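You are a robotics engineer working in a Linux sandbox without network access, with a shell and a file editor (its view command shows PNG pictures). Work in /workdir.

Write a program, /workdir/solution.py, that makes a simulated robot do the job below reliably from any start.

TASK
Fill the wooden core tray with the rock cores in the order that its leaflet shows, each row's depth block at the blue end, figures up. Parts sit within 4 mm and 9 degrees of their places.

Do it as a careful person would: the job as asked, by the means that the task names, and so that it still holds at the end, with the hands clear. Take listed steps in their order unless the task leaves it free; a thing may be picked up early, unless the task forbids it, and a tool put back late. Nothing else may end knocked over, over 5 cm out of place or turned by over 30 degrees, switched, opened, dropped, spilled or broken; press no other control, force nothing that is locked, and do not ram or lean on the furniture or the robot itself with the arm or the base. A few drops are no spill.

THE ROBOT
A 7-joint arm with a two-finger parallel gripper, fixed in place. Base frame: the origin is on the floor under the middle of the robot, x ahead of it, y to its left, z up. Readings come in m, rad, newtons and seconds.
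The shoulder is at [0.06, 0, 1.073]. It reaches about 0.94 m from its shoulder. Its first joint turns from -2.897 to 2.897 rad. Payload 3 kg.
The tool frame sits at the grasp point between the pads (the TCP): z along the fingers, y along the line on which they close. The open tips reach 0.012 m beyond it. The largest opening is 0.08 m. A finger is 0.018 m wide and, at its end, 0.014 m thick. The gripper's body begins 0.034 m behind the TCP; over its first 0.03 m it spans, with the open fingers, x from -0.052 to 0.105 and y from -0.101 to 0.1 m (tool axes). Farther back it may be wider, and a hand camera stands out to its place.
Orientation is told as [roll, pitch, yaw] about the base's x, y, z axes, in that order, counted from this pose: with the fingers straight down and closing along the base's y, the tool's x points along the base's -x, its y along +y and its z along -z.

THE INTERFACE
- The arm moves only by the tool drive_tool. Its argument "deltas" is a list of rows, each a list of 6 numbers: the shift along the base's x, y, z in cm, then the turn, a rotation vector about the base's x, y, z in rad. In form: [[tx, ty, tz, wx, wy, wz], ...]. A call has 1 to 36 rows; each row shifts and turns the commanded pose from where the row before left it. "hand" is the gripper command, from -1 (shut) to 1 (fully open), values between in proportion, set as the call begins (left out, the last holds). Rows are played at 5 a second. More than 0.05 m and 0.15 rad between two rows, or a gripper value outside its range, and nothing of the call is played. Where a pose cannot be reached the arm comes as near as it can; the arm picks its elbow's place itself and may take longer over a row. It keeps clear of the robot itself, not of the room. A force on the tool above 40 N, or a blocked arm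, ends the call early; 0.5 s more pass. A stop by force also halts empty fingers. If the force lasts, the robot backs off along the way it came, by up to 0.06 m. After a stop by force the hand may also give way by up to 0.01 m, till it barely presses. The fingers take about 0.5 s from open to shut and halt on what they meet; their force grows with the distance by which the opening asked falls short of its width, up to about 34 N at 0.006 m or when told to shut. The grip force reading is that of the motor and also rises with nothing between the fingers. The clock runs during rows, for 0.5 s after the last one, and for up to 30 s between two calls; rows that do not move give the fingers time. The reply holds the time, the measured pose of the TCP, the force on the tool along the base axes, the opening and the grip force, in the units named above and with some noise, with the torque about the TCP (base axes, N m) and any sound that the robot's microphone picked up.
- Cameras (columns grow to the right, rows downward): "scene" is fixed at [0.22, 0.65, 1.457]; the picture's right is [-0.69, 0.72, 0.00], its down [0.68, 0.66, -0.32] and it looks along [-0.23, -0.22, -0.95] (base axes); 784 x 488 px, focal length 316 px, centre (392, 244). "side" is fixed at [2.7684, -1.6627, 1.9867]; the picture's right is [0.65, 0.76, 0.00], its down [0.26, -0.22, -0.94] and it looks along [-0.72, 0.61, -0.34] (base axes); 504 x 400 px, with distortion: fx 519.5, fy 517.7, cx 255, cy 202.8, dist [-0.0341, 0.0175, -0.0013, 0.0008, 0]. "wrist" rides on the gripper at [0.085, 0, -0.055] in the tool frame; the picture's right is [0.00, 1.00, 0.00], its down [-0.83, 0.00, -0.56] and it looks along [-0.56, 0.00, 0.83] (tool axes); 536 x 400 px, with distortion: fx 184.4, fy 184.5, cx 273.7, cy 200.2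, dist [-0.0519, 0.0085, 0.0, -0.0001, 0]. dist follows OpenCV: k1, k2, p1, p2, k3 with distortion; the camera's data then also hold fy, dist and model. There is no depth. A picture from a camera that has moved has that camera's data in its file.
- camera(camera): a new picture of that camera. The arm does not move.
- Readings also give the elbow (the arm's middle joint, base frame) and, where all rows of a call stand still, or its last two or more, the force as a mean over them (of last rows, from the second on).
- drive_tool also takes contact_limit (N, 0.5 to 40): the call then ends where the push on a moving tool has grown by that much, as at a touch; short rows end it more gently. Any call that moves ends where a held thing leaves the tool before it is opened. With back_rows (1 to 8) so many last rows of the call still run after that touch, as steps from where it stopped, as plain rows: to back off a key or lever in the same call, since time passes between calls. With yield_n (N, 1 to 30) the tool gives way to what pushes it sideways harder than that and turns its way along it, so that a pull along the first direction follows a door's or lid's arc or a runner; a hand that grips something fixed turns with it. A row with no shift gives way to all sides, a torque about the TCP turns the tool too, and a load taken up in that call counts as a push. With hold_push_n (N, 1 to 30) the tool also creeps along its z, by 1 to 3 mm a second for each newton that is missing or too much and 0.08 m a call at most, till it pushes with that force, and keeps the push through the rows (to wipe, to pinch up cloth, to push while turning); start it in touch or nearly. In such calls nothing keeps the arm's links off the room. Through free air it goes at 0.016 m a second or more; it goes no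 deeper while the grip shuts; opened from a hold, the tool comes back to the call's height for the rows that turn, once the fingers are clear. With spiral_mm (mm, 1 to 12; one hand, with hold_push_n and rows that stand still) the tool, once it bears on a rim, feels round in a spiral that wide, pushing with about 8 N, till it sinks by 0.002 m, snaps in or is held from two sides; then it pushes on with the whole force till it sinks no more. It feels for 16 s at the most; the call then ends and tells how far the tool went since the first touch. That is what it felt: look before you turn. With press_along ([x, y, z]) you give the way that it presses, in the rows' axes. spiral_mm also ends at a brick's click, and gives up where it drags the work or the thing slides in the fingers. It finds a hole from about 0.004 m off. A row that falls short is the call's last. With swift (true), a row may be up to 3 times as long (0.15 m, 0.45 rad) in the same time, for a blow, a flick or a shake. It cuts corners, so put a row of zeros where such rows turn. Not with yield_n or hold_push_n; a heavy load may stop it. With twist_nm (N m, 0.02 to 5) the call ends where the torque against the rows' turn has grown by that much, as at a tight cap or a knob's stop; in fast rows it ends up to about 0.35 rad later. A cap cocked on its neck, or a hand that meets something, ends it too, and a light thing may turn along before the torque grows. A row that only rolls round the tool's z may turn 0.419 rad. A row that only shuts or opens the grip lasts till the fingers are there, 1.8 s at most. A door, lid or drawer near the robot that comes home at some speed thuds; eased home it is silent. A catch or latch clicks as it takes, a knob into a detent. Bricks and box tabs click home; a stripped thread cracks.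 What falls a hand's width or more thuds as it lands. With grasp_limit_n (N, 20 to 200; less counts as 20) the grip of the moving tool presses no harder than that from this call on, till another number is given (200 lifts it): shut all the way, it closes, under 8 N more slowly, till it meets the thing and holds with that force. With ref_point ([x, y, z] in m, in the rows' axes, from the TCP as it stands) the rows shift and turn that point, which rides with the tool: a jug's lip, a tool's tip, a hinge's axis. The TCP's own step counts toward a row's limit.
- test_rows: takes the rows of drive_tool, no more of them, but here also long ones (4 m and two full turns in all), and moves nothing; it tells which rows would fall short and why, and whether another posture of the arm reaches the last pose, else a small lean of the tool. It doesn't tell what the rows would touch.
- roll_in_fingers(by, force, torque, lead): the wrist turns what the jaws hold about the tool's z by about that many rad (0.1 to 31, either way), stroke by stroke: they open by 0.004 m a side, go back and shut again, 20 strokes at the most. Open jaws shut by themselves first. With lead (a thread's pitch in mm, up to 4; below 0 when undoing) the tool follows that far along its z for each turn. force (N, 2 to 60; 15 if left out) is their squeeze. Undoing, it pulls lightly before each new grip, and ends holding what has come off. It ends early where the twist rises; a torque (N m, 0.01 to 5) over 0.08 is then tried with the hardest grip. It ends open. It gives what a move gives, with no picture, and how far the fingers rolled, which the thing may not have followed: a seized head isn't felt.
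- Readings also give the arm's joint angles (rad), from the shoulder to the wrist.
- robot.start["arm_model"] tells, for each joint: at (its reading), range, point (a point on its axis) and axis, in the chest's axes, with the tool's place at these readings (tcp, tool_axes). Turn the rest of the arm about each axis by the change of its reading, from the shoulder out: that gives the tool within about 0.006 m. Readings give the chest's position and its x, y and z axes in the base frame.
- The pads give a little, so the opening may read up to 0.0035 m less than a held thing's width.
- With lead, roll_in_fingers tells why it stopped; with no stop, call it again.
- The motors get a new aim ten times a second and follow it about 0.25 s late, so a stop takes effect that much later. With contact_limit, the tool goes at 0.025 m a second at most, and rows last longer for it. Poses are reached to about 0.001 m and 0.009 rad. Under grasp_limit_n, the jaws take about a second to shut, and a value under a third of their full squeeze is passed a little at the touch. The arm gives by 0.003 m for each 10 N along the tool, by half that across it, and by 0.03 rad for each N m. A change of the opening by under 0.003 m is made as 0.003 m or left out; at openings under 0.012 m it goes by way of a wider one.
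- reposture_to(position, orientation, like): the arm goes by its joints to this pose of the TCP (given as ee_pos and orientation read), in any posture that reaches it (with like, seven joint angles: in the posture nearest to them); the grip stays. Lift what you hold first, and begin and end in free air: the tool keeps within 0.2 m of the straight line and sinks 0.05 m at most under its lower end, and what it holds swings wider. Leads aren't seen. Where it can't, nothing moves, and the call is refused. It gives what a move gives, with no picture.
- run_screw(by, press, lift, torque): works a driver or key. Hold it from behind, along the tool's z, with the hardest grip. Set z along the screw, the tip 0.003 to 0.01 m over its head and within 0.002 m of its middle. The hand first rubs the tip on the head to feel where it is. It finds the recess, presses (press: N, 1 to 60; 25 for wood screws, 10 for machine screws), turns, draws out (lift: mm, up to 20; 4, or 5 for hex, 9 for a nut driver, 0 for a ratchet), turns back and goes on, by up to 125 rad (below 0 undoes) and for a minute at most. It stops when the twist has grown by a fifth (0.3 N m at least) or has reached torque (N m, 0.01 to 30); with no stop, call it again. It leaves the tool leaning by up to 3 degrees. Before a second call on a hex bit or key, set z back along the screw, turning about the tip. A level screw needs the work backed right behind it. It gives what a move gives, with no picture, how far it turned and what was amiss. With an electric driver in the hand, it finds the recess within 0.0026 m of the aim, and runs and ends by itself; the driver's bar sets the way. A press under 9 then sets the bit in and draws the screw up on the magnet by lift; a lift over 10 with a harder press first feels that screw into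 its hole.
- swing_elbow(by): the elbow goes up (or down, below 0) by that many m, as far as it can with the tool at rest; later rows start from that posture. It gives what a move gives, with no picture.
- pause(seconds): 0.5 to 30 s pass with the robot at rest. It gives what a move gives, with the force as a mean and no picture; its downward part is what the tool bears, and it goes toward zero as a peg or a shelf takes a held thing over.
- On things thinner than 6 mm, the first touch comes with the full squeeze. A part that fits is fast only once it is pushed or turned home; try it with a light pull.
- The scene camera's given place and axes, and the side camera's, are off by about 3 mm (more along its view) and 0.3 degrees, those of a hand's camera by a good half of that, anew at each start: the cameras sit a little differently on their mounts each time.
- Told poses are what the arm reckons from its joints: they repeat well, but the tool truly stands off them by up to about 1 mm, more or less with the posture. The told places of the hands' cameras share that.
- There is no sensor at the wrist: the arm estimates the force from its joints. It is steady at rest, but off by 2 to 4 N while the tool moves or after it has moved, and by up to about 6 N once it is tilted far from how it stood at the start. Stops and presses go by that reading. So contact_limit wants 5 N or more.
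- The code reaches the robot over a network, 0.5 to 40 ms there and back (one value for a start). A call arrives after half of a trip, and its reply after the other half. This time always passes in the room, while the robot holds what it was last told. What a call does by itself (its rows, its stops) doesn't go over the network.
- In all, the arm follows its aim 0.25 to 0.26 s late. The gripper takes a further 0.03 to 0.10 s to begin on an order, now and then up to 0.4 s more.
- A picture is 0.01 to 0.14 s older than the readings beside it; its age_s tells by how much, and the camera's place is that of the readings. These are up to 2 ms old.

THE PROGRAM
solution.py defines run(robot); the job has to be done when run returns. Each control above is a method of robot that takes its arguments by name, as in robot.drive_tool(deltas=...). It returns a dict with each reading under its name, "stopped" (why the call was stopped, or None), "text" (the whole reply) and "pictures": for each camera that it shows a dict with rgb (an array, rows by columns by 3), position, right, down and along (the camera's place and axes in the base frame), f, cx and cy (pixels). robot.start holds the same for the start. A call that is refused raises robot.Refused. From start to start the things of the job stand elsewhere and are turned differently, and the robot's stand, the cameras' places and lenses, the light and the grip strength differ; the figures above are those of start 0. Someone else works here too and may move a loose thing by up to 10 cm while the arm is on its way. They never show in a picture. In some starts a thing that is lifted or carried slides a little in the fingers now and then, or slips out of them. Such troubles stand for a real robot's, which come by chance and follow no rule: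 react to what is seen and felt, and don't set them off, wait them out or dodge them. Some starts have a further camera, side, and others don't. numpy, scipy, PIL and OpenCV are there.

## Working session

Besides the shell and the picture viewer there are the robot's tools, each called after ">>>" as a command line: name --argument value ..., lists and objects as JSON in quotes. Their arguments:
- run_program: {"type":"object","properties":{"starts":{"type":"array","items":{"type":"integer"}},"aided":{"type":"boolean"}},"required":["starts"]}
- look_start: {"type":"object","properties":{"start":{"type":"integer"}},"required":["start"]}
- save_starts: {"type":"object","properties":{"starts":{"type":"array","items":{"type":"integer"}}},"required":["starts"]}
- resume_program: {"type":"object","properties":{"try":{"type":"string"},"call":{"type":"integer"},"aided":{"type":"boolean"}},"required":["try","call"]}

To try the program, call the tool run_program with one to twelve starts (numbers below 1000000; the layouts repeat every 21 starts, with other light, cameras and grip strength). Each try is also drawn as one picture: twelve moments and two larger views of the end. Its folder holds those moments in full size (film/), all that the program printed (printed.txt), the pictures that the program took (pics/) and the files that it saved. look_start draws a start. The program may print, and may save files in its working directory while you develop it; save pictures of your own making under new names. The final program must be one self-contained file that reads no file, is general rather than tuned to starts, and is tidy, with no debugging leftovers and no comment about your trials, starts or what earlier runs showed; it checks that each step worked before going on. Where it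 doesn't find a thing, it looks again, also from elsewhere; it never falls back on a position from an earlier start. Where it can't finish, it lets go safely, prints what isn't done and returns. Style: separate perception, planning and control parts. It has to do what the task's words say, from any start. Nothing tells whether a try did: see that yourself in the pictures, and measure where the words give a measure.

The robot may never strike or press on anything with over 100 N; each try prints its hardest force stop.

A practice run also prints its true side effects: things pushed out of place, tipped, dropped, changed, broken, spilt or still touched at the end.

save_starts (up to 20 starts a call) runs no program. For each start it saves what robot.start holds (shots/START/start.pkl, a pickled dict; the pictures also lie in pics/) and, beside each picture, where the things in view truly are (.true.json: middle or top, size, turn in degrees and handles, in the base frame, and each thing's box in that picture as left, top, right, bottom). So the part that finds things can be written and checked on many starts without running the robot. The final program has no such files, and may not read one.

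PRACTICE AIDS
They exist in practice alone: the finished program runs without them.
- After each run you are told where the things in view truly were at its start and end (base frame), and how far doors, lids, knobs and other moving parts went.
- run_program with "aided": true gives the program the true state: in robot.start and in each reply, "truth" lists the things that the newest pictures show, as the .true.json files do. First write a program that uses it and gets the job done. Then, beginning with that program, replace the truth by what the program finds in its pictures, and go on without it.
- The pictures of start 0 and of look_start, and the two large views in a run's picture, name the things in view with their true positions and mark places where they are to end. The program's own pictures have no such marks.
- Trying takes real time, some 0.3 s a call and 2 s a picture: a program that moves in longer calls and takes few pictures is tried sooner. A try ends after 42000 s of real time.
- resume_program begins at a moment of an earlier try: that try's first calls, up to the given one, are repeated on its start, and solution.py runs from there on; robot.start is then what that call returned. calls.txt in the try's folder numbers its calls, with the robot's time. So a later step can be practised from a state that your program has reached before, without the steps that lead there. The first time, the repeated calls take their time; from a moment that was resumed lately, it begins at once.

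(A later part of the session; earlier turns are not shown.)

View /workdir/dev/t.png

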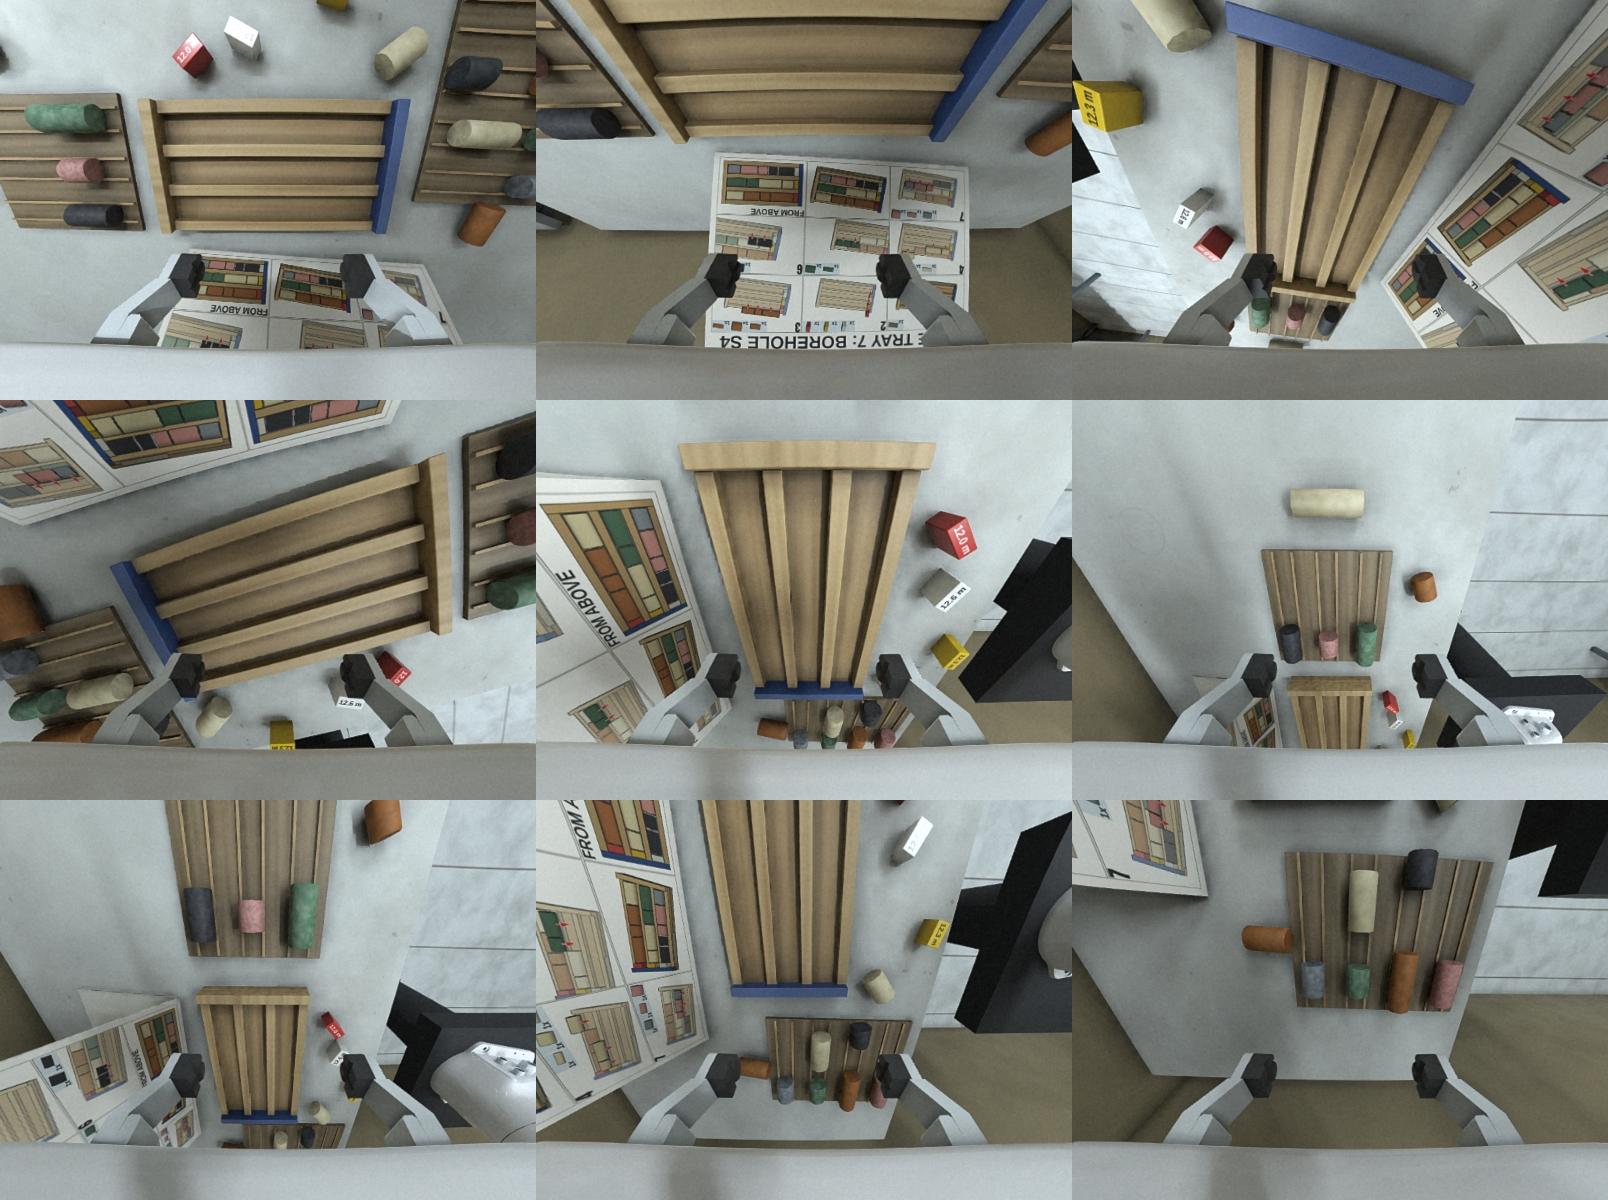

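```bash
cd /workdir/dev && ls -la . src && cat src/a_head.py src/b_geometry.py src/c_view.py
```

```text
.:
total 36712
drwxr-xr-x 3 agent agent     4096 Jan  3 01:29 .
drwxr-xr-x 7 agent agent     4096 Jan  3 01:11 ..
-rw-r--r-- 1 agent agent     3653 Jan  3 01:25 cal6.pkl
-rw-r--r-- 1 agent agent 19524527 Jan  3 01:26 col.pkl
-rw-r--r-- 1 agent agent     2007 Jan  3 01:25 colours.py
-rw-r--r-- 1 agent agent     1189 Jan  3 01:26 colplot.py
-rw-r--r-- 1 agent agent     2675 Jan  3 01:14 fit_tray.py
-rw-r--r-- 1 agent agent     1353 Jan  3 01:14 geo0.py
-rw-r--r-- 1 agent agent  2678597 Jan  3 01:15 l.png
-rw-r--r-- 1 agent agent     1322 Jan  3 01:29 leaf0.py
-rw-r--r-- 1 agent agent    25739 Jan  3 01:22 lib.py
-rw-r--r-- 1 agent agent  3648052 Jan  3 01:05 m_a.png
-rw-r--r-- 1 agent agent  3455012 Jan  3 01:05 m_b.png
-rw-r--r-- 1 agent agent  3432603 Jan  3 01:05 m_c.png
-rw-r--r-- 1 agent agent  1709675 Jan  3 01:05 m_d.png
-rw-r--r-- 1 agent agent     1362 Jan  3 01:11 mot.py
-rw-r--r-- 1 agent agent     1167 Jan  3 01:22 rec.py
-rw-r--r-- 1 agent agent     1795 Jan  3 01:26 replay.py
drwxr-xr-x 2 agent agent     4096 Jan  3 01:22 src
-rw-r--r-- 1 agent agent      708 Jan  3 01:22 survey0.py
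-rw-r--r-- 1 agent agent  3006610 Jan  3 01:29 t.png
-rw-r--r-- 1 agent agent    31978 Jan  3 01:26 tb6.pkl
-rw-r--r-- 1 agent agent     1758 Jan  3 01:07 util.py

src:
total 44
drwxr-xr-x 2 agent agent 4096 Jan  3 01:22 .
drwxr-xr-x 3 agent agent 4096 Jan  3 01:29 ..
-rw-r--r-- 1 agent agent 1225 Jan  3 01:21 a_head.py
-rw-r--r-- 1 agent agent 7577 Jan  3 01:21 b_geometry.py
-rw-r--r-- 1 agent agent 3827 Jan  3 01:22 c_view.py
-rw-r--r-- 1 agent agent 4869 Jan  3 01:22 d_edges.py
-rw-r--r-- 1 agent agent 2846 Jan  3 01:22 e_furniture.py
-rw-r--r-- 1 agent agent 3184 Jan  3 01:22 h_paths.py
-rw-r--r-- 1 agent agent 2211 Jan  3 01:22 k_control.py
"""Fills the core tray with its depth blocks and rock cores as the leaflet shows.

Parts of this file: the things of the job, geometry, perception, planning, control, and the job
itself. Lengths are in m, angles in rad, poses in the base frame unless said otherwise.
"""
import itertools

import cv2
import numpy as np
from scipy import ndimage
from scipy.spatial.transform import Rotation

# ======================================================================================
# The things of the job
# ======================================================================================

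TABLE_Z = 0.74
CORE_RADIUS = 0.018
CORE_LENGTHS = {
    "sandstone": (0.040, 0.065, 0.095),
    "limestone": (0.048, 0.072, 0.096),
    "schist": (0.048, 0.080),
    "basalt": (0.040, 0.068),
    "granite": (0.040, 0.072),
    "gneiss": (0.052,),
}
BLOCK_COLOURS = ("red", "yellow", "white")
BLOCK_HALF = np.array([0.009, 0.018, 0.019])  # the figures are on its +z face

# Tray frame: origin under its middle, x from the blue end along the rows, z up.
ROW_LENGTH = 0.300
ROW_PITCH = 0.055
WALL = 0.015
FLOOR_TOP, DIVIDER_TOP, END_TOP = 0.015, 0.029, 0.041
TRAY_HALF = np.array([ROW_LENGTH / 2 + WALL, 1.5 * ROW_PITCH + WALL / 2])

# ======================================================================================
# Geometry
# ======================================================================================

X, Y, Z = np.eye(3)


def norm(v):
    return np.linalg.norm(v, axis=-1)


def unit(v):
    return v / np.maximum(norm(v), 1e-12)[..., None]


def turn(vector):
    return Rotation.from_rotvec(vector).as_matrix()


def turn_vector(matrix):
    return Rotation.from_matrix(matrix).as_rotvec()


def heading(angle):
    return np.array([np.cos(angle), np.sin(angle), 0.0])


def bearing(v):
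    return np.arctan2(v[1], v[0])


def at_height(point, z):
    return np.array([point[0], point[1], z])


def lattice(*axes):
    return np.stack(np.meshgrid(*axes, indexing="ij"), -1).reshape(-1, len(axes))


class Pose:
    """A frame: its origin p and its axes, the columns of R."""

    def __init__(self, p=(0.0, 0.0, 0.0), R=np.eye(3)):
        self.p = np.array(p, float)
        self.R = np.array(R, float)

    def __matmul__(self, other):
        return Pose(self.outer(other.p), self.R @ other.R)

    def inverse(self):
        return Pose(-self.p @ self.R, self.R.T)

    def outer(self, points):
        return points @ self.R.T + self.p

    def inner(self, points):
        return (points - self.p) @ self.R

    def shifted(self, shift):
        return Pose(self.p + shift, self.R)

    def nudged(self, step):
        """Shifted by step[:3] and turned by step[3:], both in its own axes."""
        return self @ Pose(step[:3], turn(step[3:]))

    def step_to(self, other):
        return np.r_[self.inner(other.p), turn_vector(self.R.T @ other.R)]


def line_points(a, b, spacing):
    """Points along a straight edge, and the edge's direction at each."""
    count = max(2, int(norm(b - a) / spacing))
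    share = (np.arange(count)[:, None] + 1) / (count + 1)
    return a + share * (b - a), np.tile(unit(b - a), (count, 1))


def joined(pieces):
    return tuple(np.concatenate(column) for column in zip(*pieces))


class Box:
    """A box about `middle`, square to the frame that it is given in."""

    def __init__(self, half, middle=(0.0, 0.0, 0.0)):
        self.half = np.array(half, float)
        self.middle = np.array(middle, float)

    def depth(self, eye, rays):
        """Multiple of each ray at which it enters the shape; infinite where it misses."""
        eye = eye - self.middle.astype(rays.dtype)
        near, far = -np.inf, np.inf
        for k, half in enumerate(self.half.tolist()):
            slope = 1 / np.where(rays[..., k] == 0, 1e-12, rays[..., k])
            middle, reach = -eye[..., k] * slope, half * np.abs(slope)
            near, far = np.maximum(near, middle - reach), np.minimum(far, middle + reach)
        return np.where((near < far) & (near > 0), near, np.inf)

    def distance(self, points):
        beyond = np.abs(points - self.middle) - self.half
        return norm(np.maximum(beyond, 0)) + np.minimum(beyond.max(-1), 0)

    def edges(self, eye, spacing):
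        """Points and directions of the edges that face the eye."""
        eye = eye - self.middle
        pieces = []
        for k, a, b in itertools.product(range(3), (-1, 1), (-1, 1)):
            sides = np.roll([0, a, b], k)
            if np.any(sides * eye > self.half):
                middle, run = self.middle + sides * self.half, np.eye(3)[k] * self.half
                pieces.append(line_points(middle - run, middle + run, spacing))
        return joined(pieces)

    def surface(self):
        grid = lattice(*[np.linspace(-1, 1, 5)] * 3)
        return self.middle + grid[np.abs(grid).max(1) == 1] * self.half


class Cylinder:
    """A core: its axis is x."""

    def __init__(self, length):
        self.half = np.array([length / 2, CORE_RADIUS, CORE_RADIUS])

    def depth(self, eye, rays):
        a = rays[..., 1] ** 2 + rays[..., 2] ** 2 + 1e-12
        b = rays[..., 1] * eye[..., 1] + rays[..., 2] * eye[..., 2]
        square = b * b - a * (eye[..., 1] ** 2 + eye[..., 2] ** 2 - CORE_RADIUS ** 2)
        root = np.sqrt(np.maximum(square, 0))
        slope = 1 / np.where(rays[..., 0] == 0, 1e-12, rays[..., 0])
        middle, reach = -eye[..., 0] * slope, float(self.half[0]) * np.abs(slope)
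        near = np.maximum((-b - root) / a, middle - reach)
        far = np.minimum((-b + root) / a, middle + reach)
        return np.where((near < far) & (near > 0), near, np.inf)

    def distance(self, points):
        along = np.abs(points[..., 0]) - self.half[0]
        across = np.hypot(points[..., 1], points[..., 2]) - CORE_RADIUS
        outside = np.hypot(np.maximum(along, 0), np.maximum(across, 0))
        return outside + np.minimum(np.maximum(along, across), 0)

    @staticmethod
    def _spokes(angles):
        return np.stack([0 * angles, np.cos(angles), np.sin(angles)], -1)

    def edges(self, eye, spacing):
        run = X * self.half[0]
        spokes = self._spokes(np.arange(0, 2 * np.pi, spacing / CORE_RADIUS))
        pieces = []
        for end in (-1, 1):
            seen = spokes[(end * eye[0] > self.half[0]) | (spokes @ eye > CORE_RADIUS)]
            pieces.append((end * run + CORE_RADIUS * seen, np.cross(X, seen)))
        if norm(eye[1:]) > CORE_RADIUS:
            grazing = np.arccos(CORE_RADIUS / norm(eye[1:])) * np.array([-1, 1])
            for side in CORE_RADIUS * self._spokes(bearing(eye[1:]) + grazing):
                pieces.append(line_points(side - run, side + run, spacing))
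        return joined(pieces)

    def surface(self):
        ring = CORE_RADIUS * self._spokes(np.arange(16) * np.pi / 8)
        return np.vstack([ring + X * x for x in np.linspace(-1, 1, 7) * self.half[0]])


class TrayShape:
    """The tray's floor, its four long walls and its two ends."""

    def __init__(self):
        self.floor = Box([*TRAY_HALF, FLOOR_TOP / 2], Z * FLOOR_TOP / 2)
        self.dividers = [Box([ROW_LENGTH / 2, WALL / 2, DIVIDER_TOP / 2],
                             [0, k * ROW_PITCH, DIVIDER_TOP / 2]) for k in (-1.5, -0.5, 0.5, 1.5)]
        self.ends = [Box([WALL / 2, TRAY_HALF[1], END_TOP / 2],
                         [k * (ROW_LENGTH + WALL) / 2, 0, END_TOP / 2]) for k in (-1, 1)]
        self.boxes = [self.floor] + self.dividers + self.ends
        self.half = np.array([*TRAY_HALF, END_TOP])

    def depth(self, eye, rays):
        return np.min([box.depth(eye, rays) for box in self.boxes], 0)

    def distance(self, points):
        return np.min([box.distance(points) for box in self.boxes], 0)

    def edges(self, eye, spacing):
        """The long upper edges of all walls, which show from anywhere above."""
        pieces = []
        for boxes, along, across, sparse in ((self.dividers, X, Y, 3), (self.ends, Y, X, 1)):
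            for box, side in itertools.product(boxes, (-1, 1)):
                middle, run = box.middle + (Z + side * across) * box.half, along * box.half
                pieces.append(line_points(middle - run, middle + run, spacing * sparse))
        return joined(pieces)


class Body:
    """A shape at a pose; the pose is None while it is not known."""

    def __init__(self, shape, pose=None):
        self.shape = shape
        self.pose = pose

    def depth(self, eye, rays):
        return self.shape.depth(self.pose.inner(eye), rays @ self.pose.R)

    def distance(self, points):
        return self.shape.distance(self.pose.inner(points))


def nearest_depth(bodies, eye, rays):
    depth = np.full(rays.shape[:-1], np.inf)
    for body in bodies:
        depth = np.minimum(depth, body.depth(eye, rays))
    return depth


# ======================================================================================
# Perception: pictures
# ======================================================================================

FINGER_PROFILE = ((0.0120, 0.0145), (-0.006, 0.0170), (-0.021, 0.0265), (-0.036, 0.0265))  # z, thickness
FINGER_HALF_WIDTH = 0.0095


def camera_pose(picture):
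    return Pose(picture["position"], np.transpose([picture[k] for k in ("right", "down", "along")]))


def sample(image, pixels, method=cv2.INTER_LINEAR):
    """The image at pixel places (column, row), given in an array of any shape."""
    flat = np.asarray(pixels, np.float32).reshape(-1, 2)
    count, width = len(flat), 256
    padded = np.pad(flat, ((0, width - count % width), (0, 0))).reshape(-1, width, 2)
    values = cv2.remap(image, padded, None, method, borderMode=cv2.BORDER_REPLICATE)
    values = values.reshape((-1,) + image.shape[2:])[:count]
    return values.reshape(pixels.shape[:-1] + image.shape[2:])


class View:
    """One picture with the camera that took it."""

    def __init__(self, picture):
        self.rgb = np.asarray(picture["rgb"], np.float32)
        self.told = self.pose = camera_pose(picture)
        self.focal = np.array([picture["f"], picture.get("fy", picture["f"])])
        self.centre = np.array([picture["cx"], picture["cy"]]) - 0.5
        self.lens = np.array(picture.get("dist", np.zeros(5)), float)
        self.size = np.array(self.rgb.shape[1::-1])
        self.open = np.pad(np.ones(self.size[::-1] - 4, np.uint8), 2)
        red, green, blue = np.log(self.rgb + 12).transpose(2, 0, 1)
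        self.tones = np.dstack([(red + green + blue) / 3, 2 * (red - green), 1.5 * (blue - green)])
        self.tones[..., 1:] = cv2.GaussianBlur(self.tones[..., 1:], (0, 0), 0.7)
        self.blueness = cv2.GaussianBlur(blue - red, (0, 0), 0.7)

    def _bend(self, flat):
        k1, k2, p1, p2, k3 = self.lens
        x, y = flat[..., 0], flat[..., 1]
        r2 = np.minimum(x * x + y * y, 6.0)
        scale = 1 + r2 * (k1 + r2 * (k2 + r2 * k3))
        return np.stack([x * scale + 2 * p1 * x * y + p2 * (r2 + 2 * x * x),
                         y * scale + 2 * p2 * x * y + p1 * (r2 + 2 * y * y)], -1)

    def project(self, points):
        local = self.pose.inner(points)
        flat = np.clip(local[..., :2] / np.maximum(local[..., 2:], 1e-6), -5, 5)
        return self._bend(flat) * self.focal + self.centre

    def rays(self, pixels):
        bent = (pixels - self.centre) / self.focal
        flat = bent
        for _ in range(6):
            flat = flat + bent - self._bend(flat)
        return unit(np.concatenate([flat, np.ones_like(flat[..., :1])], -1)) @ self.pose.R.T

    def on_level(self, pixels, z):
        """Where the pixels' rays come down to height z."""
        rays = self.rays(pixels)
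        return self.pose.p + rays * (z - self.pose.p[2]) / np.minimum(rays[..., 2:], -1e-3)

    def shows(self, pixels):
        """Which pixel places lie in the picture and are not covered by the hand."""
        return sample(self.open, pixels, cv2.INTER_NEAREST) > 0

    def cover(self, corners):
        hull = cv2.convexHull(np.round(self.project(corners)).astype(np.int32))
        cv2.fillConvexPoly(self.open, hull, 0)
        cv2.polylines(self.open, [hull], True, 0, 5)

    def cover_hand(self, tool, gap):
        """Blanks out the fingers and the gripper's body."""
        for side, pair in itertools.product((-1, 1), itertools.pairwise(FINGER_PROFILE)):
            self.cover(tool.outer(np.array([
                (x, side * (gap / 2 + y), z) for z, thickness in pair for y in (0, thickness)
                for x in (-FINGER_HALF_WIDTH, FINGER_HALF_WIDTH + 0.001)])))
        rim = self.project(tool.outer(np.array([0.009, 0, -0.0315])))
        self.open[int(rim[1]) - 2:] = 0
```

```bash
cd /workdir/dev && cat src/d_edges.py src/e_furniture.py src/h_paths.py src/k_control.py
```

```text
# ======================================================================================
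# Perception: fitting shapes to edges
# ======================================================================================

class Outline:
    """The edges of a body that one view shows, and where the picture has edges near them."""

    def __init__(self, view, body, others=(), spacing=3.0):
        self.view = view
        eye = body.pose.inner(view.pose.p)
        points, runs = body.shape.edges(eye, max(spacing * norm(eye) / view.focal[0], 0.0012))
        world = body.pose.outer(points)
        ranges = norm(world - view.pose.p)
        depth = nearest_depth([body, *others], view.pose.p, unit(world - view.pose.p))
        pixels = view.project(world)
        keep = view.shows(pixels) & (depth > ranges - 0.0015)
        self.points, self.pixels = points[keep], pixels[keep]
        ahead = view.project(body.pose.outer(self.points + 1e-4 * runs[keep]))
        self.tangents = unit(ahead - self.pixels)
        self.normals = self.tangents[:, ::-1] * (1, -1)
        self.offsets = self.strengths = np.zeros(len(self.points))

    def match(self, reach):
        """Finds for each point the clearest edge within `reach` pixels across the outline."""
        steps = np.arange(-reach - 1, reach + 1.01, 0.5)
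        across = self.pixels[:, None] + self.normals[:, None] * steps[:, None]
        profile = sum(sample(self.view.tones, across + k * self.tangents[:, None], cv2.INTER_CUBIC)
                      for k in (-1, 0, 1)) / 3
        slope = norm(profile[:, 2:] - profile[:, :-2])
        before, here, after, steps = slope[:, :-2], slope[:, 1:-1], slope[:, 2:], steps[2:-2]
        peaks = here * (here >= before) * (here >= after) * self.view.shows(across[:, 2:-2])
        best = np.arange(len(peaks)), np.argmax(np.sqrt(peaks) * np.exp(-(steps / reach) ** 2), 1)
        curve = np.minimum(before[best] - 2 * here[best] + after[best], -1e-6)
        self.offsets = steps[best[1]] + np.clip(0.25 * (before[best] - after[best]) / curve, -0.5, 0.5)
        self.strengths = np.clip((peaks[best] - 0.02) / 0.06, 0, 1)
        return self

    def misses(self, pose):
        """Pixels by which the outline at `pose` lies off the matched edges."""
        moved = self.view.project(pose.outer(self.points)) - self.pixels
        return np.sum(moved * self.normals, 1) - self.offsets


def robust_step(misses, weights, spread, drift, scale):
    """One Gauss-Newton step that shrugs off outliers and holds to a prior `drift` away."""
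    base = misses(np.zeros(len(spread)))
    slopes = np.stack([(misses(1e-5 * k) - base) / 1e-5 for k in np.eye(len(spread))], 1) * spread
    step = np.zeros(len(spread))
    for width in scale * np.array([3, 2, 1.5, 1, 1, 1]):
        weighted = slopes.T * weights / (1 + ((base + slopes @ step) / width) ** 2)
        step = -np.linalg.solve(weighted @ slopes + np.eye(len(spread)), weighted @ base + drift / spread)
    return step * spread


def agreement(outlines):
    """Share of the outlines' points that have an edge right at them."""
    close = np.concatenate([o.strengths * (np.abs(o.offsets) < 0.8) for o in outlines])
    return close.sum() / max(len(close), 20)


def fit_edges(body, views, spread, others=(), reaches=(4, 3, 2, 2)):
    """Moves the body onto the views' edges, by about `spread` at most; gives the agreement."""
    prior, spread = body.pose, np.maximum(spread, 1e-7)
    for reach in reaches:
        outlines = [Outline(view, body, others).match(reach) for view in views]
        step = robust_step(
            lambda step: np.concatenate([o.misses(body.pose.nudged(step)) for o in outlines]),
            np.concatenate([o.strengths for o in outlines]), spread, prior.step_to(body.pose), reach / 5)
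        body.pose = body.pose.nudged(step)
    return agreement([Outline(view, body, others).match(2) for view in views])


def calibrate_mount(tray, views):
    """Fits the tray's pose together with how the wrist camera truly sits on its mount."""
    spread = np.array([0.02, 0.02, 0.003, 1e-7, 1e-7, 0.1] + [0.002] * 3 + [0.004] * 3)
    prior, mount = tray.pose, Pose()

    def misses(step):
        for view in views:
            view.pose = view.told @ mount.nudged(step[6:])
        return np.concatenate([o.misses(tray.pose.nudged(step[:6])) for o in outlines])

    for reach in (5, 4, 3, 2, 2):
        outlines = [Outline(view, tray).match(reach) for view in views]
        drift = np.r_[prior.step_to(tray.pose), Pose().step_to(mount)]
        step = robust_step(misses, np.concatenate([o.strengths for o in outlines]), spread, drift, reach / 5)
        tray.pose, mount = tray.pose.nudged(step[:6]), mount.nudged(step[6:])
        for view in views:
            view.pose = view.told @ mount
    return mount, agreement([Outline(view, tray).match(2) for view in views])


# ======================================================================================
# Perception: tray, table and leaflet
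# ======================================================================================

def tray_likeness(view, places):
    """How much a tray at each place (x, y, yaw) looks blue at its end and striped along its rows."""
    along = np.linspace(-0.14, 0.14, 12)

    def mean(image, points):
        spin = turn(places[:, 2:] * Z)
        world = points @ spin.transpose(0, 2, 1) + (places * (1, 1, 0) + Z * TABLE_Z)[:, None]
        return sample(image, view.project(world)).mean(1)

    end = lattice([-0.162, -0.1575, -0.153], np.linspace(-0.088, 0.088, 15), [END_TOP])
    walls = lattice(along, np.add.outer(np.arange(-1.5, 2) * ROW_PITCH, [-0.004, 0.004]).ravel(), [DIVIDER_TOP])
    rows = lattice(along, np.add.outer(np.arange(-1, 2) * ROW_PITCH, [-0.016, 0.016]).ravel(), [DIVIDER_TOP])
    light = view.tones[..., 0].copy()
    blue = mean(view.blueness, end) - mean(view.blueness, np.vstack([walls, end * (-1, 1, 1)]))
    return np.maximum(blue, 0) * (mean(light, walls) - mean(light, rows))


def search_tray(view, guess, shift=0.03, swing=0.15):
    """The most tray-like pose near a guess, and its likeness."""
    end = guess.outer(-X * TRAY_HALF[0])
    best = np.array([end[0], end[1], bearing(guess.R[:, 0])])
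    for scale in (1, 0.25):
        trials = best + lattice(*[np.linspace(-scale, scale, 11)] * 3) * (shift, shift, swing)
        places = trials + TRAY_HALF[0] * np.array([heading(yaw) for yaw in trials[:, 2]])
        likeness = tray_likeness(view, places)
        best, place = trials[likeness.argmax()], places[likeness.argmax()]
    return Pose(at_height(place, TABLE_Z), turn(Z * place[2])), likeness.max()


def find_tray(view):
    """Looks for the tray by its blue end anywhere in a view; None if it does not show."""
    cell, cells = 0.004, np.arange(-250, 250)
    grid = lattice(cells * cell, cells * cell, [TABLE_Z + END_TOP]).reshape(len(cells), len(cells), 3)
    pixels = view.project(grid)
    neutral = np.percentile(view.blueness, 85)
    labels, _ = ndimage.label(view.shows(pixels) & (sample(view.blueness, pixels) > neutral + 0.2))
    found = [(None, 0.1)]
    for index, box in enumerate(ndimage.find_objects(labels), 1):
        points = grid[box][labels[box] == index]
        if len(points) < 40:
            continue
        variances, axes = np.linalg.eigh(np.cov(points[:, :2].T))
        width, length = np.sqrt(12 * np.abs(variances))
        if 0.13 < length < 0.24 and width < 0.08:
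            for yaw in bearing(axes[:, 0]) + np.array([0, np.pi]):
                guess = Pose(points.mean(0) + TRAY_HALF[0] * heading(yaw), turn(Z * yaw))
                found.append(search_tray(view, guess))
    return max(found, key=lambda entry: entry[1])[0]


# ======================================================================================
# Planning: reach and paths
# ======================================================================================

WRIST_BACK, WRIST_SIDE = 0.207, 0.088  # the wrist's centre lies this far behind and beside the TCP
SPAN_RANGE = (0.232, 0.714)  # usable distances from the shoulder to the wrist's centre
TWIST_RANGE = (-1.90, 3.50)  # usable turns of the hand, counted from its camera facing the robot


class Reach:
    """Which tool poses the arm can take. Works on single poses and on arrays of them."""

    def __init__(self, shoulder):
        self.shoulder = np.array(shoulder, float)

    def outward(self, p):
        return unit((p - self.shoulder) * (1, 1, 0))

    def _ahead(self, p, z):
        way = p - self.shoulder
        return unit(way - z * np.sum(way * z, -1, keepdims=True))

    def span(self, p, R):
        z = R[..., 2]
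        return norm(p - WRIST_BACK * z - WRIST_SIDE * self._ahead(p, z) - self.shoulder)

    def twist(self, p, R):
        ahead = self._ahead(p, R[..., 2])
        angle = np.arctan2(-np.sum(ahead * R[..., 1], -1), -np.sum(ahead * R[..., 0], -1))
        lowest = np.mean(TWIST_RANGE) - np.pi
        return (angle - lowest) % (2 * np.pi) + lowest

    def allows(self, p, R):
        span, twist = self.span(p, R), self.twist(p, R)
        bent = np.sum(self._ahead(p, R[..., 2]) * (self.outward(p) + Z), -1) > 0.3
        bent &= np.sum(unit(p - self.shoulder) * R[..., 2], -1) < 0.96
        return (bent & (SPAN_RANGE[0] < span) & (span < SPAN_RANGE[1])
                & (TWIST_RANGE[0] < twist) & (twist < TWIST_RANGE[1]))

    def pose(self, p, z, twist):
        """The tool at p with its fingers along z and its hand turned by `twist`."""
        x = -turn(-z * twist) @ self._ahead(p, z)
        return Pose(p, np.column_stack([x, np.cross(z, x), z]))

    def between(self, a, b, share):
        """The pose part way from a to b, with the hand turning the way that its joint allows."""
        p = a.p + share * (b.p - a.p)
        radii = [norm((q - self.shoulder)[:2]) for q in (a.p, b.p, p)]
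        p = p + self.outward(p) * max(min(radii[0], radii[1], 0.4) - radii[2], 0)
        z = unit(a.R[:, 2] + share * (b.R[:, 2] - a.R[:, 2]))
        return self.pose(p, z, (1 - share) * self.twist(a.p, a.R) + share * self.twist(b.p, b.R))

    def path(self, stations, stride):
        """Poses, one for each row of a call, that ease from station to station."""
        poses = []
        for a, b in itertools.pairwise(stations):
            count = max(1, int(np.ceil(1.3 * norm(b.p - a.p) / stride)))
            while True:
                even = np.arange(1, count + 1) / count
                leg = [self.between(a, b, s) for s in even - 0.04 * np.sin(2 * np.pi * even)]
                steps = np.array([c.step_to(d) for c, d in itertools.pairwise([a] + leg)])
                excess = max(norm(steps[:, 3:]).max() / 0.14, norm(steps[:, :3]).max() / 0.048)
                if excess <= 1 or count > 150:
                    break
                count = int(count * excess) + 1
            poses += leg
        return poses


# ======================================================================================
# Control
# ======================================================================================

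FULL_GAP = 0.08
TOOL_DOWN = np.diag([-1.0, 1.0, -1.0])


class Setback(Exception):
    """A step did not go as planned."""


class Arm:
    """Moves the tool, works the fingers and takes pictures."""

    def __init__(self, robot):
        self.robot = robot
        self._read(robot.start)
        chest = Pose(robot.start["chest position"], np.transpose(robot.start["chest axes"]))
        self.reach = Reach(chest.outer(np.array(robot.start["arm_model"]["point"][1])))
        self.camera = self.tool.inverse() @ camera_pose(robot.start["pictures"]["wrist"])
        self.mount = Pose()

    def _read(self, reply):
        self.tool = Pose(reply["ee_pos"], Rotation.from_euler("xyz", reply["orientation"]).as_matrix() @ TOOL_DOWN)
        self.gap = reply["finger_gap"]
        self.stopped = reply["stopped"]

    def _play(self, poses, **options):
        """Drives through the poses; False if the arm was stopped or fell short."""
        calls = int(np.ceil(len(poses) / 36))
        for indices in np.array_split(np.arange(len(poses)), calls):
            leg = [self.tool] + [poses[i] for i in indices]
            rows = np.array([np.r_[100 * (b.p - a.p), turn_vector(b.R @ a.R.T)]
                             for a, b in itertools.pairwise(leg)])
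            rows /= np.maximum(1, np.maximum(norm(rows[:, :3]) / 4.95, norm(rows[:, 3:]) / 0.149))[:, None]
            self._read(self.robot.drive_tool(deltas=rows.tolist(), **options))
            miss = self.tool.step_to(leg[-1])
            if self.stopped or norm(miss[:3]) > 0.006 or norm(miss[3:]) > 0.05:
                return False
        return True

    def move(self, *stations, stride=0.045, rest=0, **options):
        poses = self.reach.path([self.tool, *stations], stride)
        return self._play(poses + poses[-1:] * rest, **options)

    def look(self):
        view = View(self.robot.camera(camera="wrist")["pictures"]["wrist"])
        view.pose = view.told @ self.mount
        view.cover_hand(self.tool, self.gap)
        return view
```

```bash
cd /workdir/dev && cat survey0.py rec.py replay.py util.py colours.py
```

```text
def run(robot):
    arm=Arm(robot); R=arm.reach
    scene=View(robot.start['pictures']['scene'])
    tray=Body(TrayShape(),find_tray(scene)); fit_edges(tray,[scene],np.array([.01,.01,0,0,0,.05]),reaches=(2,2))
    def view(x,y,h,yaw,lean):
        Rm=tray.pose.R@turn(Z*yaw)@turn(-Y*lean)@TOOL_DOWN
        p=tray.pose.outer(np.array([x,y,h]))-Rm@arm.camera.p
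        while R.span(p,Rm)>.68: p=p-R.outward(p)*.01
        ok=arm.move(Pose(p,Rm),rest=1); _dbg(ok,R.twist(p,Rm),R.span(p,Rm),arm.tool.p-p); arm.look()
    h=np.pi/2
    view(0,-.03,.28,h,-.3); view(0,-.05,.22,h,.4); view(-.14,0,.2,.25,0); view(0,.06,.22,3*h-.3,-.3); view(.14,0,.2,2*h,0)
    for x in (.5,.28,-.05,-.3): view(x,-.03,.3,2*h,-.15)


# ---- development only: recording ----
import pickle as _pickle, traceback as _tb, time as _time
_run = run
class _Rec:
    def __init__(s, robot):
        s._r = robot; s.start = robot.start; s.Refused = robot.Refused; s.log = []; s._keep('start', {}, robot.start)
    def _keep(s, name, kw, r):
        d = dict(r); d['pictures'] = {c: {k: (cv2.imencode('.png', np.asarray(v))[1] if k == 'rgb' else v) for k, v in p.items()} for c, p in r.get('pictures', {}).items() if c != 'side'}
        s.log.append((name, kw, d))
    def __getattr__(s, name):
        def call(**kw):
            r = getattr(s._r, name)(**kw); s._keep(name, kw, r); return r
        return call
_REC = None
_LINES = []
def _dbg(*a):
    _LINES.append('[%d] ' % (len(_REC.log) - 1) + ' '.join(str(np.round(x, 4).tolist()) if isinstance(x, (np.ndarray, float, np.floating)) else str(x) for x in a))
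def run(robot):
    global _REC
    _REC = _Rec(robot); del _LINES[:]; t0 = _time.process_time()
    try:
        _run(_REC)
    finally:
        _dbg('cpu', _time.process_time() - t0)
        _pickle.dump(_REC.log, open('log.pkl', 'wb')); open('dbg.txt', 'w').write('\n'.join(_LINES) + '\n')
import pickle,cv2,numpy as np,glob
from lib import *
import util
def log(run):
    L=pickle.load(open(glob.glob(f'/workdir/runs/{run}/**/log.pkl',recursive=True)[0],'rb'))
    for n,kw,d in L:
        for p in d['pictures'].values(): p['rgb']=cv2.imdecode(p['rgb'],1)
    return L
class Fake:
    def __init__(s,L): s.start=L[0][2]
def views(run,only=None):
    L=log(run) if isinstance(run,str) else run; arm=Arm(Fake(L)); V=[]
    for i,(n,kw,d) in enumerate(L):
        if 'ee_pos' in d: arm._read(d)
        if n=='camera' and 'wrist' in d['pictures'] and (only is None or i in only):
            v=View(d['pictures']['wrist']); v.cover_hand(arm.tool,arm.gap); v.call=i; v.tool=arm.tool; v.gap=arm.gap; v.truth={t['name']:t for t in d.get('truth',[])}; V.append(v)
    return arm,View(L[0][2]['pictures']['scene']),V
def true_body(t):
    w=t['name'].split(); yaw=np.radians(t['yaw'])
    if w[-1]=='block': b=Body(Box(BLOCK_HALF),Pose(t['centre'],turn(Z*(yaw+np.pi/2)))); b.colour=w[0]
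    else: b=Body(Cylinder(t['size'][0]),Pose(t['centre'],turn(Z*yaw))); b.colour=w[-2]
    b.name=t['name']; return b
S6=[0,2,3,4,6,7,12,13,14,18,19]
def crop(v,bodies,others=(),size=260,margin=1.5,col=((255,0,255),(0,255,255),(0,255,0)),img=None):
    b=bodies[0]; px=v.project(b.pose.outer(b.shape.surface())); c=(px.min(0)+px.max(0))/2; h=np.ptp(px,axis=0).max()*margin
    k=size/h; M=np.array([[k,0,size/2-k*c[0]],[0,k,size/2-k*c[1]]])
    im=cv2.warpAffine(np.clip(v.rgb if img is None else img,0,255).astype(np.uint8),M,(size,size),flags=cv2.INTER_CUBIC)
    for j,b in enumerate(bodies):
        o=Outline(v,b,others,spacing=max(1,9/k))
        for p in o.pixels: cv2.circle(im,tuple(np.round((M[:,:2]@p+M[:,2])*16).astype(int).tolist()),10,col[min(j,len(col)-1)],-1,cv2.LINE_AA,4)
    return im
import pickle,cv2,numpy as np,json,glob
def load(s): return pickle.load(open(f'/workdir/shots/{s}/start.pkl','rb'))
def truth(s):
    T={}
    for f in glob.glob(f'/workdir/shots/{s}/pics/*.true.json'):
        for t in json.load(open(f))['things']: T[t['name']]=t
    return T
def proj(p,X):
    X=np.asarray(X,float)-p['position']
    z=X@p['along']; x=X@p['right']/z; y=X@p['down']/z
    d=p.get('dist')
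    if d is not None:
        r=x*x+y*y; k=1+d[0]*r+d[1]*r*r+d[4]*r**3
        x,y=x*k+2*d[2]*x*y+d[3]*(r+2*x*x), y*k+d[2]*(r+2*y*y)+2*d[3]*x*y
    return np.stack([p['cx']+p['f']*x,p['cy']+p.get('fy',p['f'])*y],-1)
def ray(p,uv):
    uv=np.asarray(uv,float).reshape(-1,2)
    K=np.array([[p['f'],0,p['cx']],[0,p.get('fy',p['f']),p['cy']],[0,0,1]])
    d=np.asarray(p.get('dist',np.zeros(5)),float)
    n=cv2.undistortPointsIter(uv[:,None],K,d,None,None,(3,50,1e-9))[:,0]
    return n[:,:1]*p['right']+n[:,1:]*p['down']+p['along']
def back(p,uv,z):
    r=ray(p,uv); return p['position']+r*((z-p['position'][2])/r[:,2:])
def warp(p,o,ax,ay,w,h,res):
    u,v=np.meshgrid((np.arange(w)-w/2+.5)*res,(np.arange(h)-h/2+.5)*res)
    X=np.asarray(o)+u[...,None]*np.asarray(ax)+v[...,None]*np.asarray(ay)
    m=proj(p,X).astype(np.float32)
    return cv2.remap(p['rgb'],m[...,0],m[...,1],cv2.INTER_CUBIC)
def pic(path):
    p=json.load(open(path+'.json'))
    p={k:(np.array(v,float) if isinstance(v,list) else v) for k,v in p.items()}
    p['rgb']=cv2.imread(path+'.png')[:,:,::-1].copy()
    return p
def save(n,im): cv2.imwrite('/workdir/dev/'+n,np.ascontiguousarray(im[:,:,::-1]) if im.ndim==3 else im)
def grid(ims,n):
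    ims=list(ims)
    while len(ims)%n: ims.append(ims[0]*0)
    return np.vstack([np.hstack(ims[i:i+n]) for i in range(0,len(ims),n)])
from replay import *
cal=pickle.load(open('cal6.pkl','rb'))
D={};TB={}
for s in S6:
    arm,sc,V=views(f'006_start{s}')
    tp,tR,mp,mR=cal[s]; tray=Body(TrayShape(),Pose(tp,tR))
    for v in V: v.pose=v.told@Pose(mp,mR)
    B=[true_body(t) for t in util.truth(s).values()]
    o=[]
    for b in B:
        p0=b.pose
        vs=sorted([v for v in V if v.shows(v.project(b.pose.outer(b.shape.surface()))).mean()>.7],key=lambda v:norm(v.pose.p-b.pose.p))[:4]
        if not vs: o.append('--');continue
        a=fit_edges(b,vs,np.array([.002,.002,.002,0,.2*isinstance(b.shape,Cylinder),.05]),[c for c in B if c is not b]+[tray],reaches=(3,2,2))
        o.append('%s%d %.1f %.2f'%(b.colour[:2],len(vs),norm(b.pose.p-p0.p)*1000,a)); b.pose=Pose(p0.p,b.pose.R)
    print(s,'|'.join(o)); TB[s]={b.name:(b.pose.p,b.pose.R) for b in B}
    W=[]
    for v in V:
        px=lattice(np.arange(400),np.arange(536))[:,::-1].reshape(400,536,2).astype(float)
        r=v.rays(px); g=tray.pose.inner(v.on_level(px,.74))
        dep=np.array([b.depth(v.pose.p,r) for b in B+[tray]]); lab=np.where(np.isfinite(dep.min(0)),dep.argmin(0),-1)
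        ontab=(abs(g[...,0]+.05)<.58)&(g[...,1]>-.24)&(g[...,1]<.12)&(v.open>0)
        rgb=cv2.GaussianBlur(v.rgb,(0,0),.8)
        neutral=ontab&(lab==-1)&(v.blueness>np.percentile(v.blueness[ontab&(lab==-1)],85)-.1)
        w=np.median(rgb[neutral],0); hb=np.median(rgb[365:395,100:440].reshape(-1,3),0); W.append(np.r_[w[1],np.log(w[[0,2]]/w[1])*100,hb[1],np.log(hb[[0,2]]/hb[1])*100])
        for i,b in enumerate(B):
            m=cv2.erode(((lab==i)&(v.open>0)).astype(np.uint8),np.ones((5,5)))>0
            D.setdefault(b.colour,[]).append(rgb[m]/w)
        m=(cv2.erode(((lab==-1)|(lab==len(B))).astype(np.uint8),np.ones((5,5)))>0)&ontab
        D.setdefault('bg',[]).append((rgb[m]/w)[::7])
    W=np.array(W);print('    white',W.mean(0).round(1),W.std(0).round(1))
pickle.dump({k:np.vstack(v) for k,v in D.items()},open('col.pkl','wb'));pickle.dump(TB,open('tb6.pkl','wb'))
```

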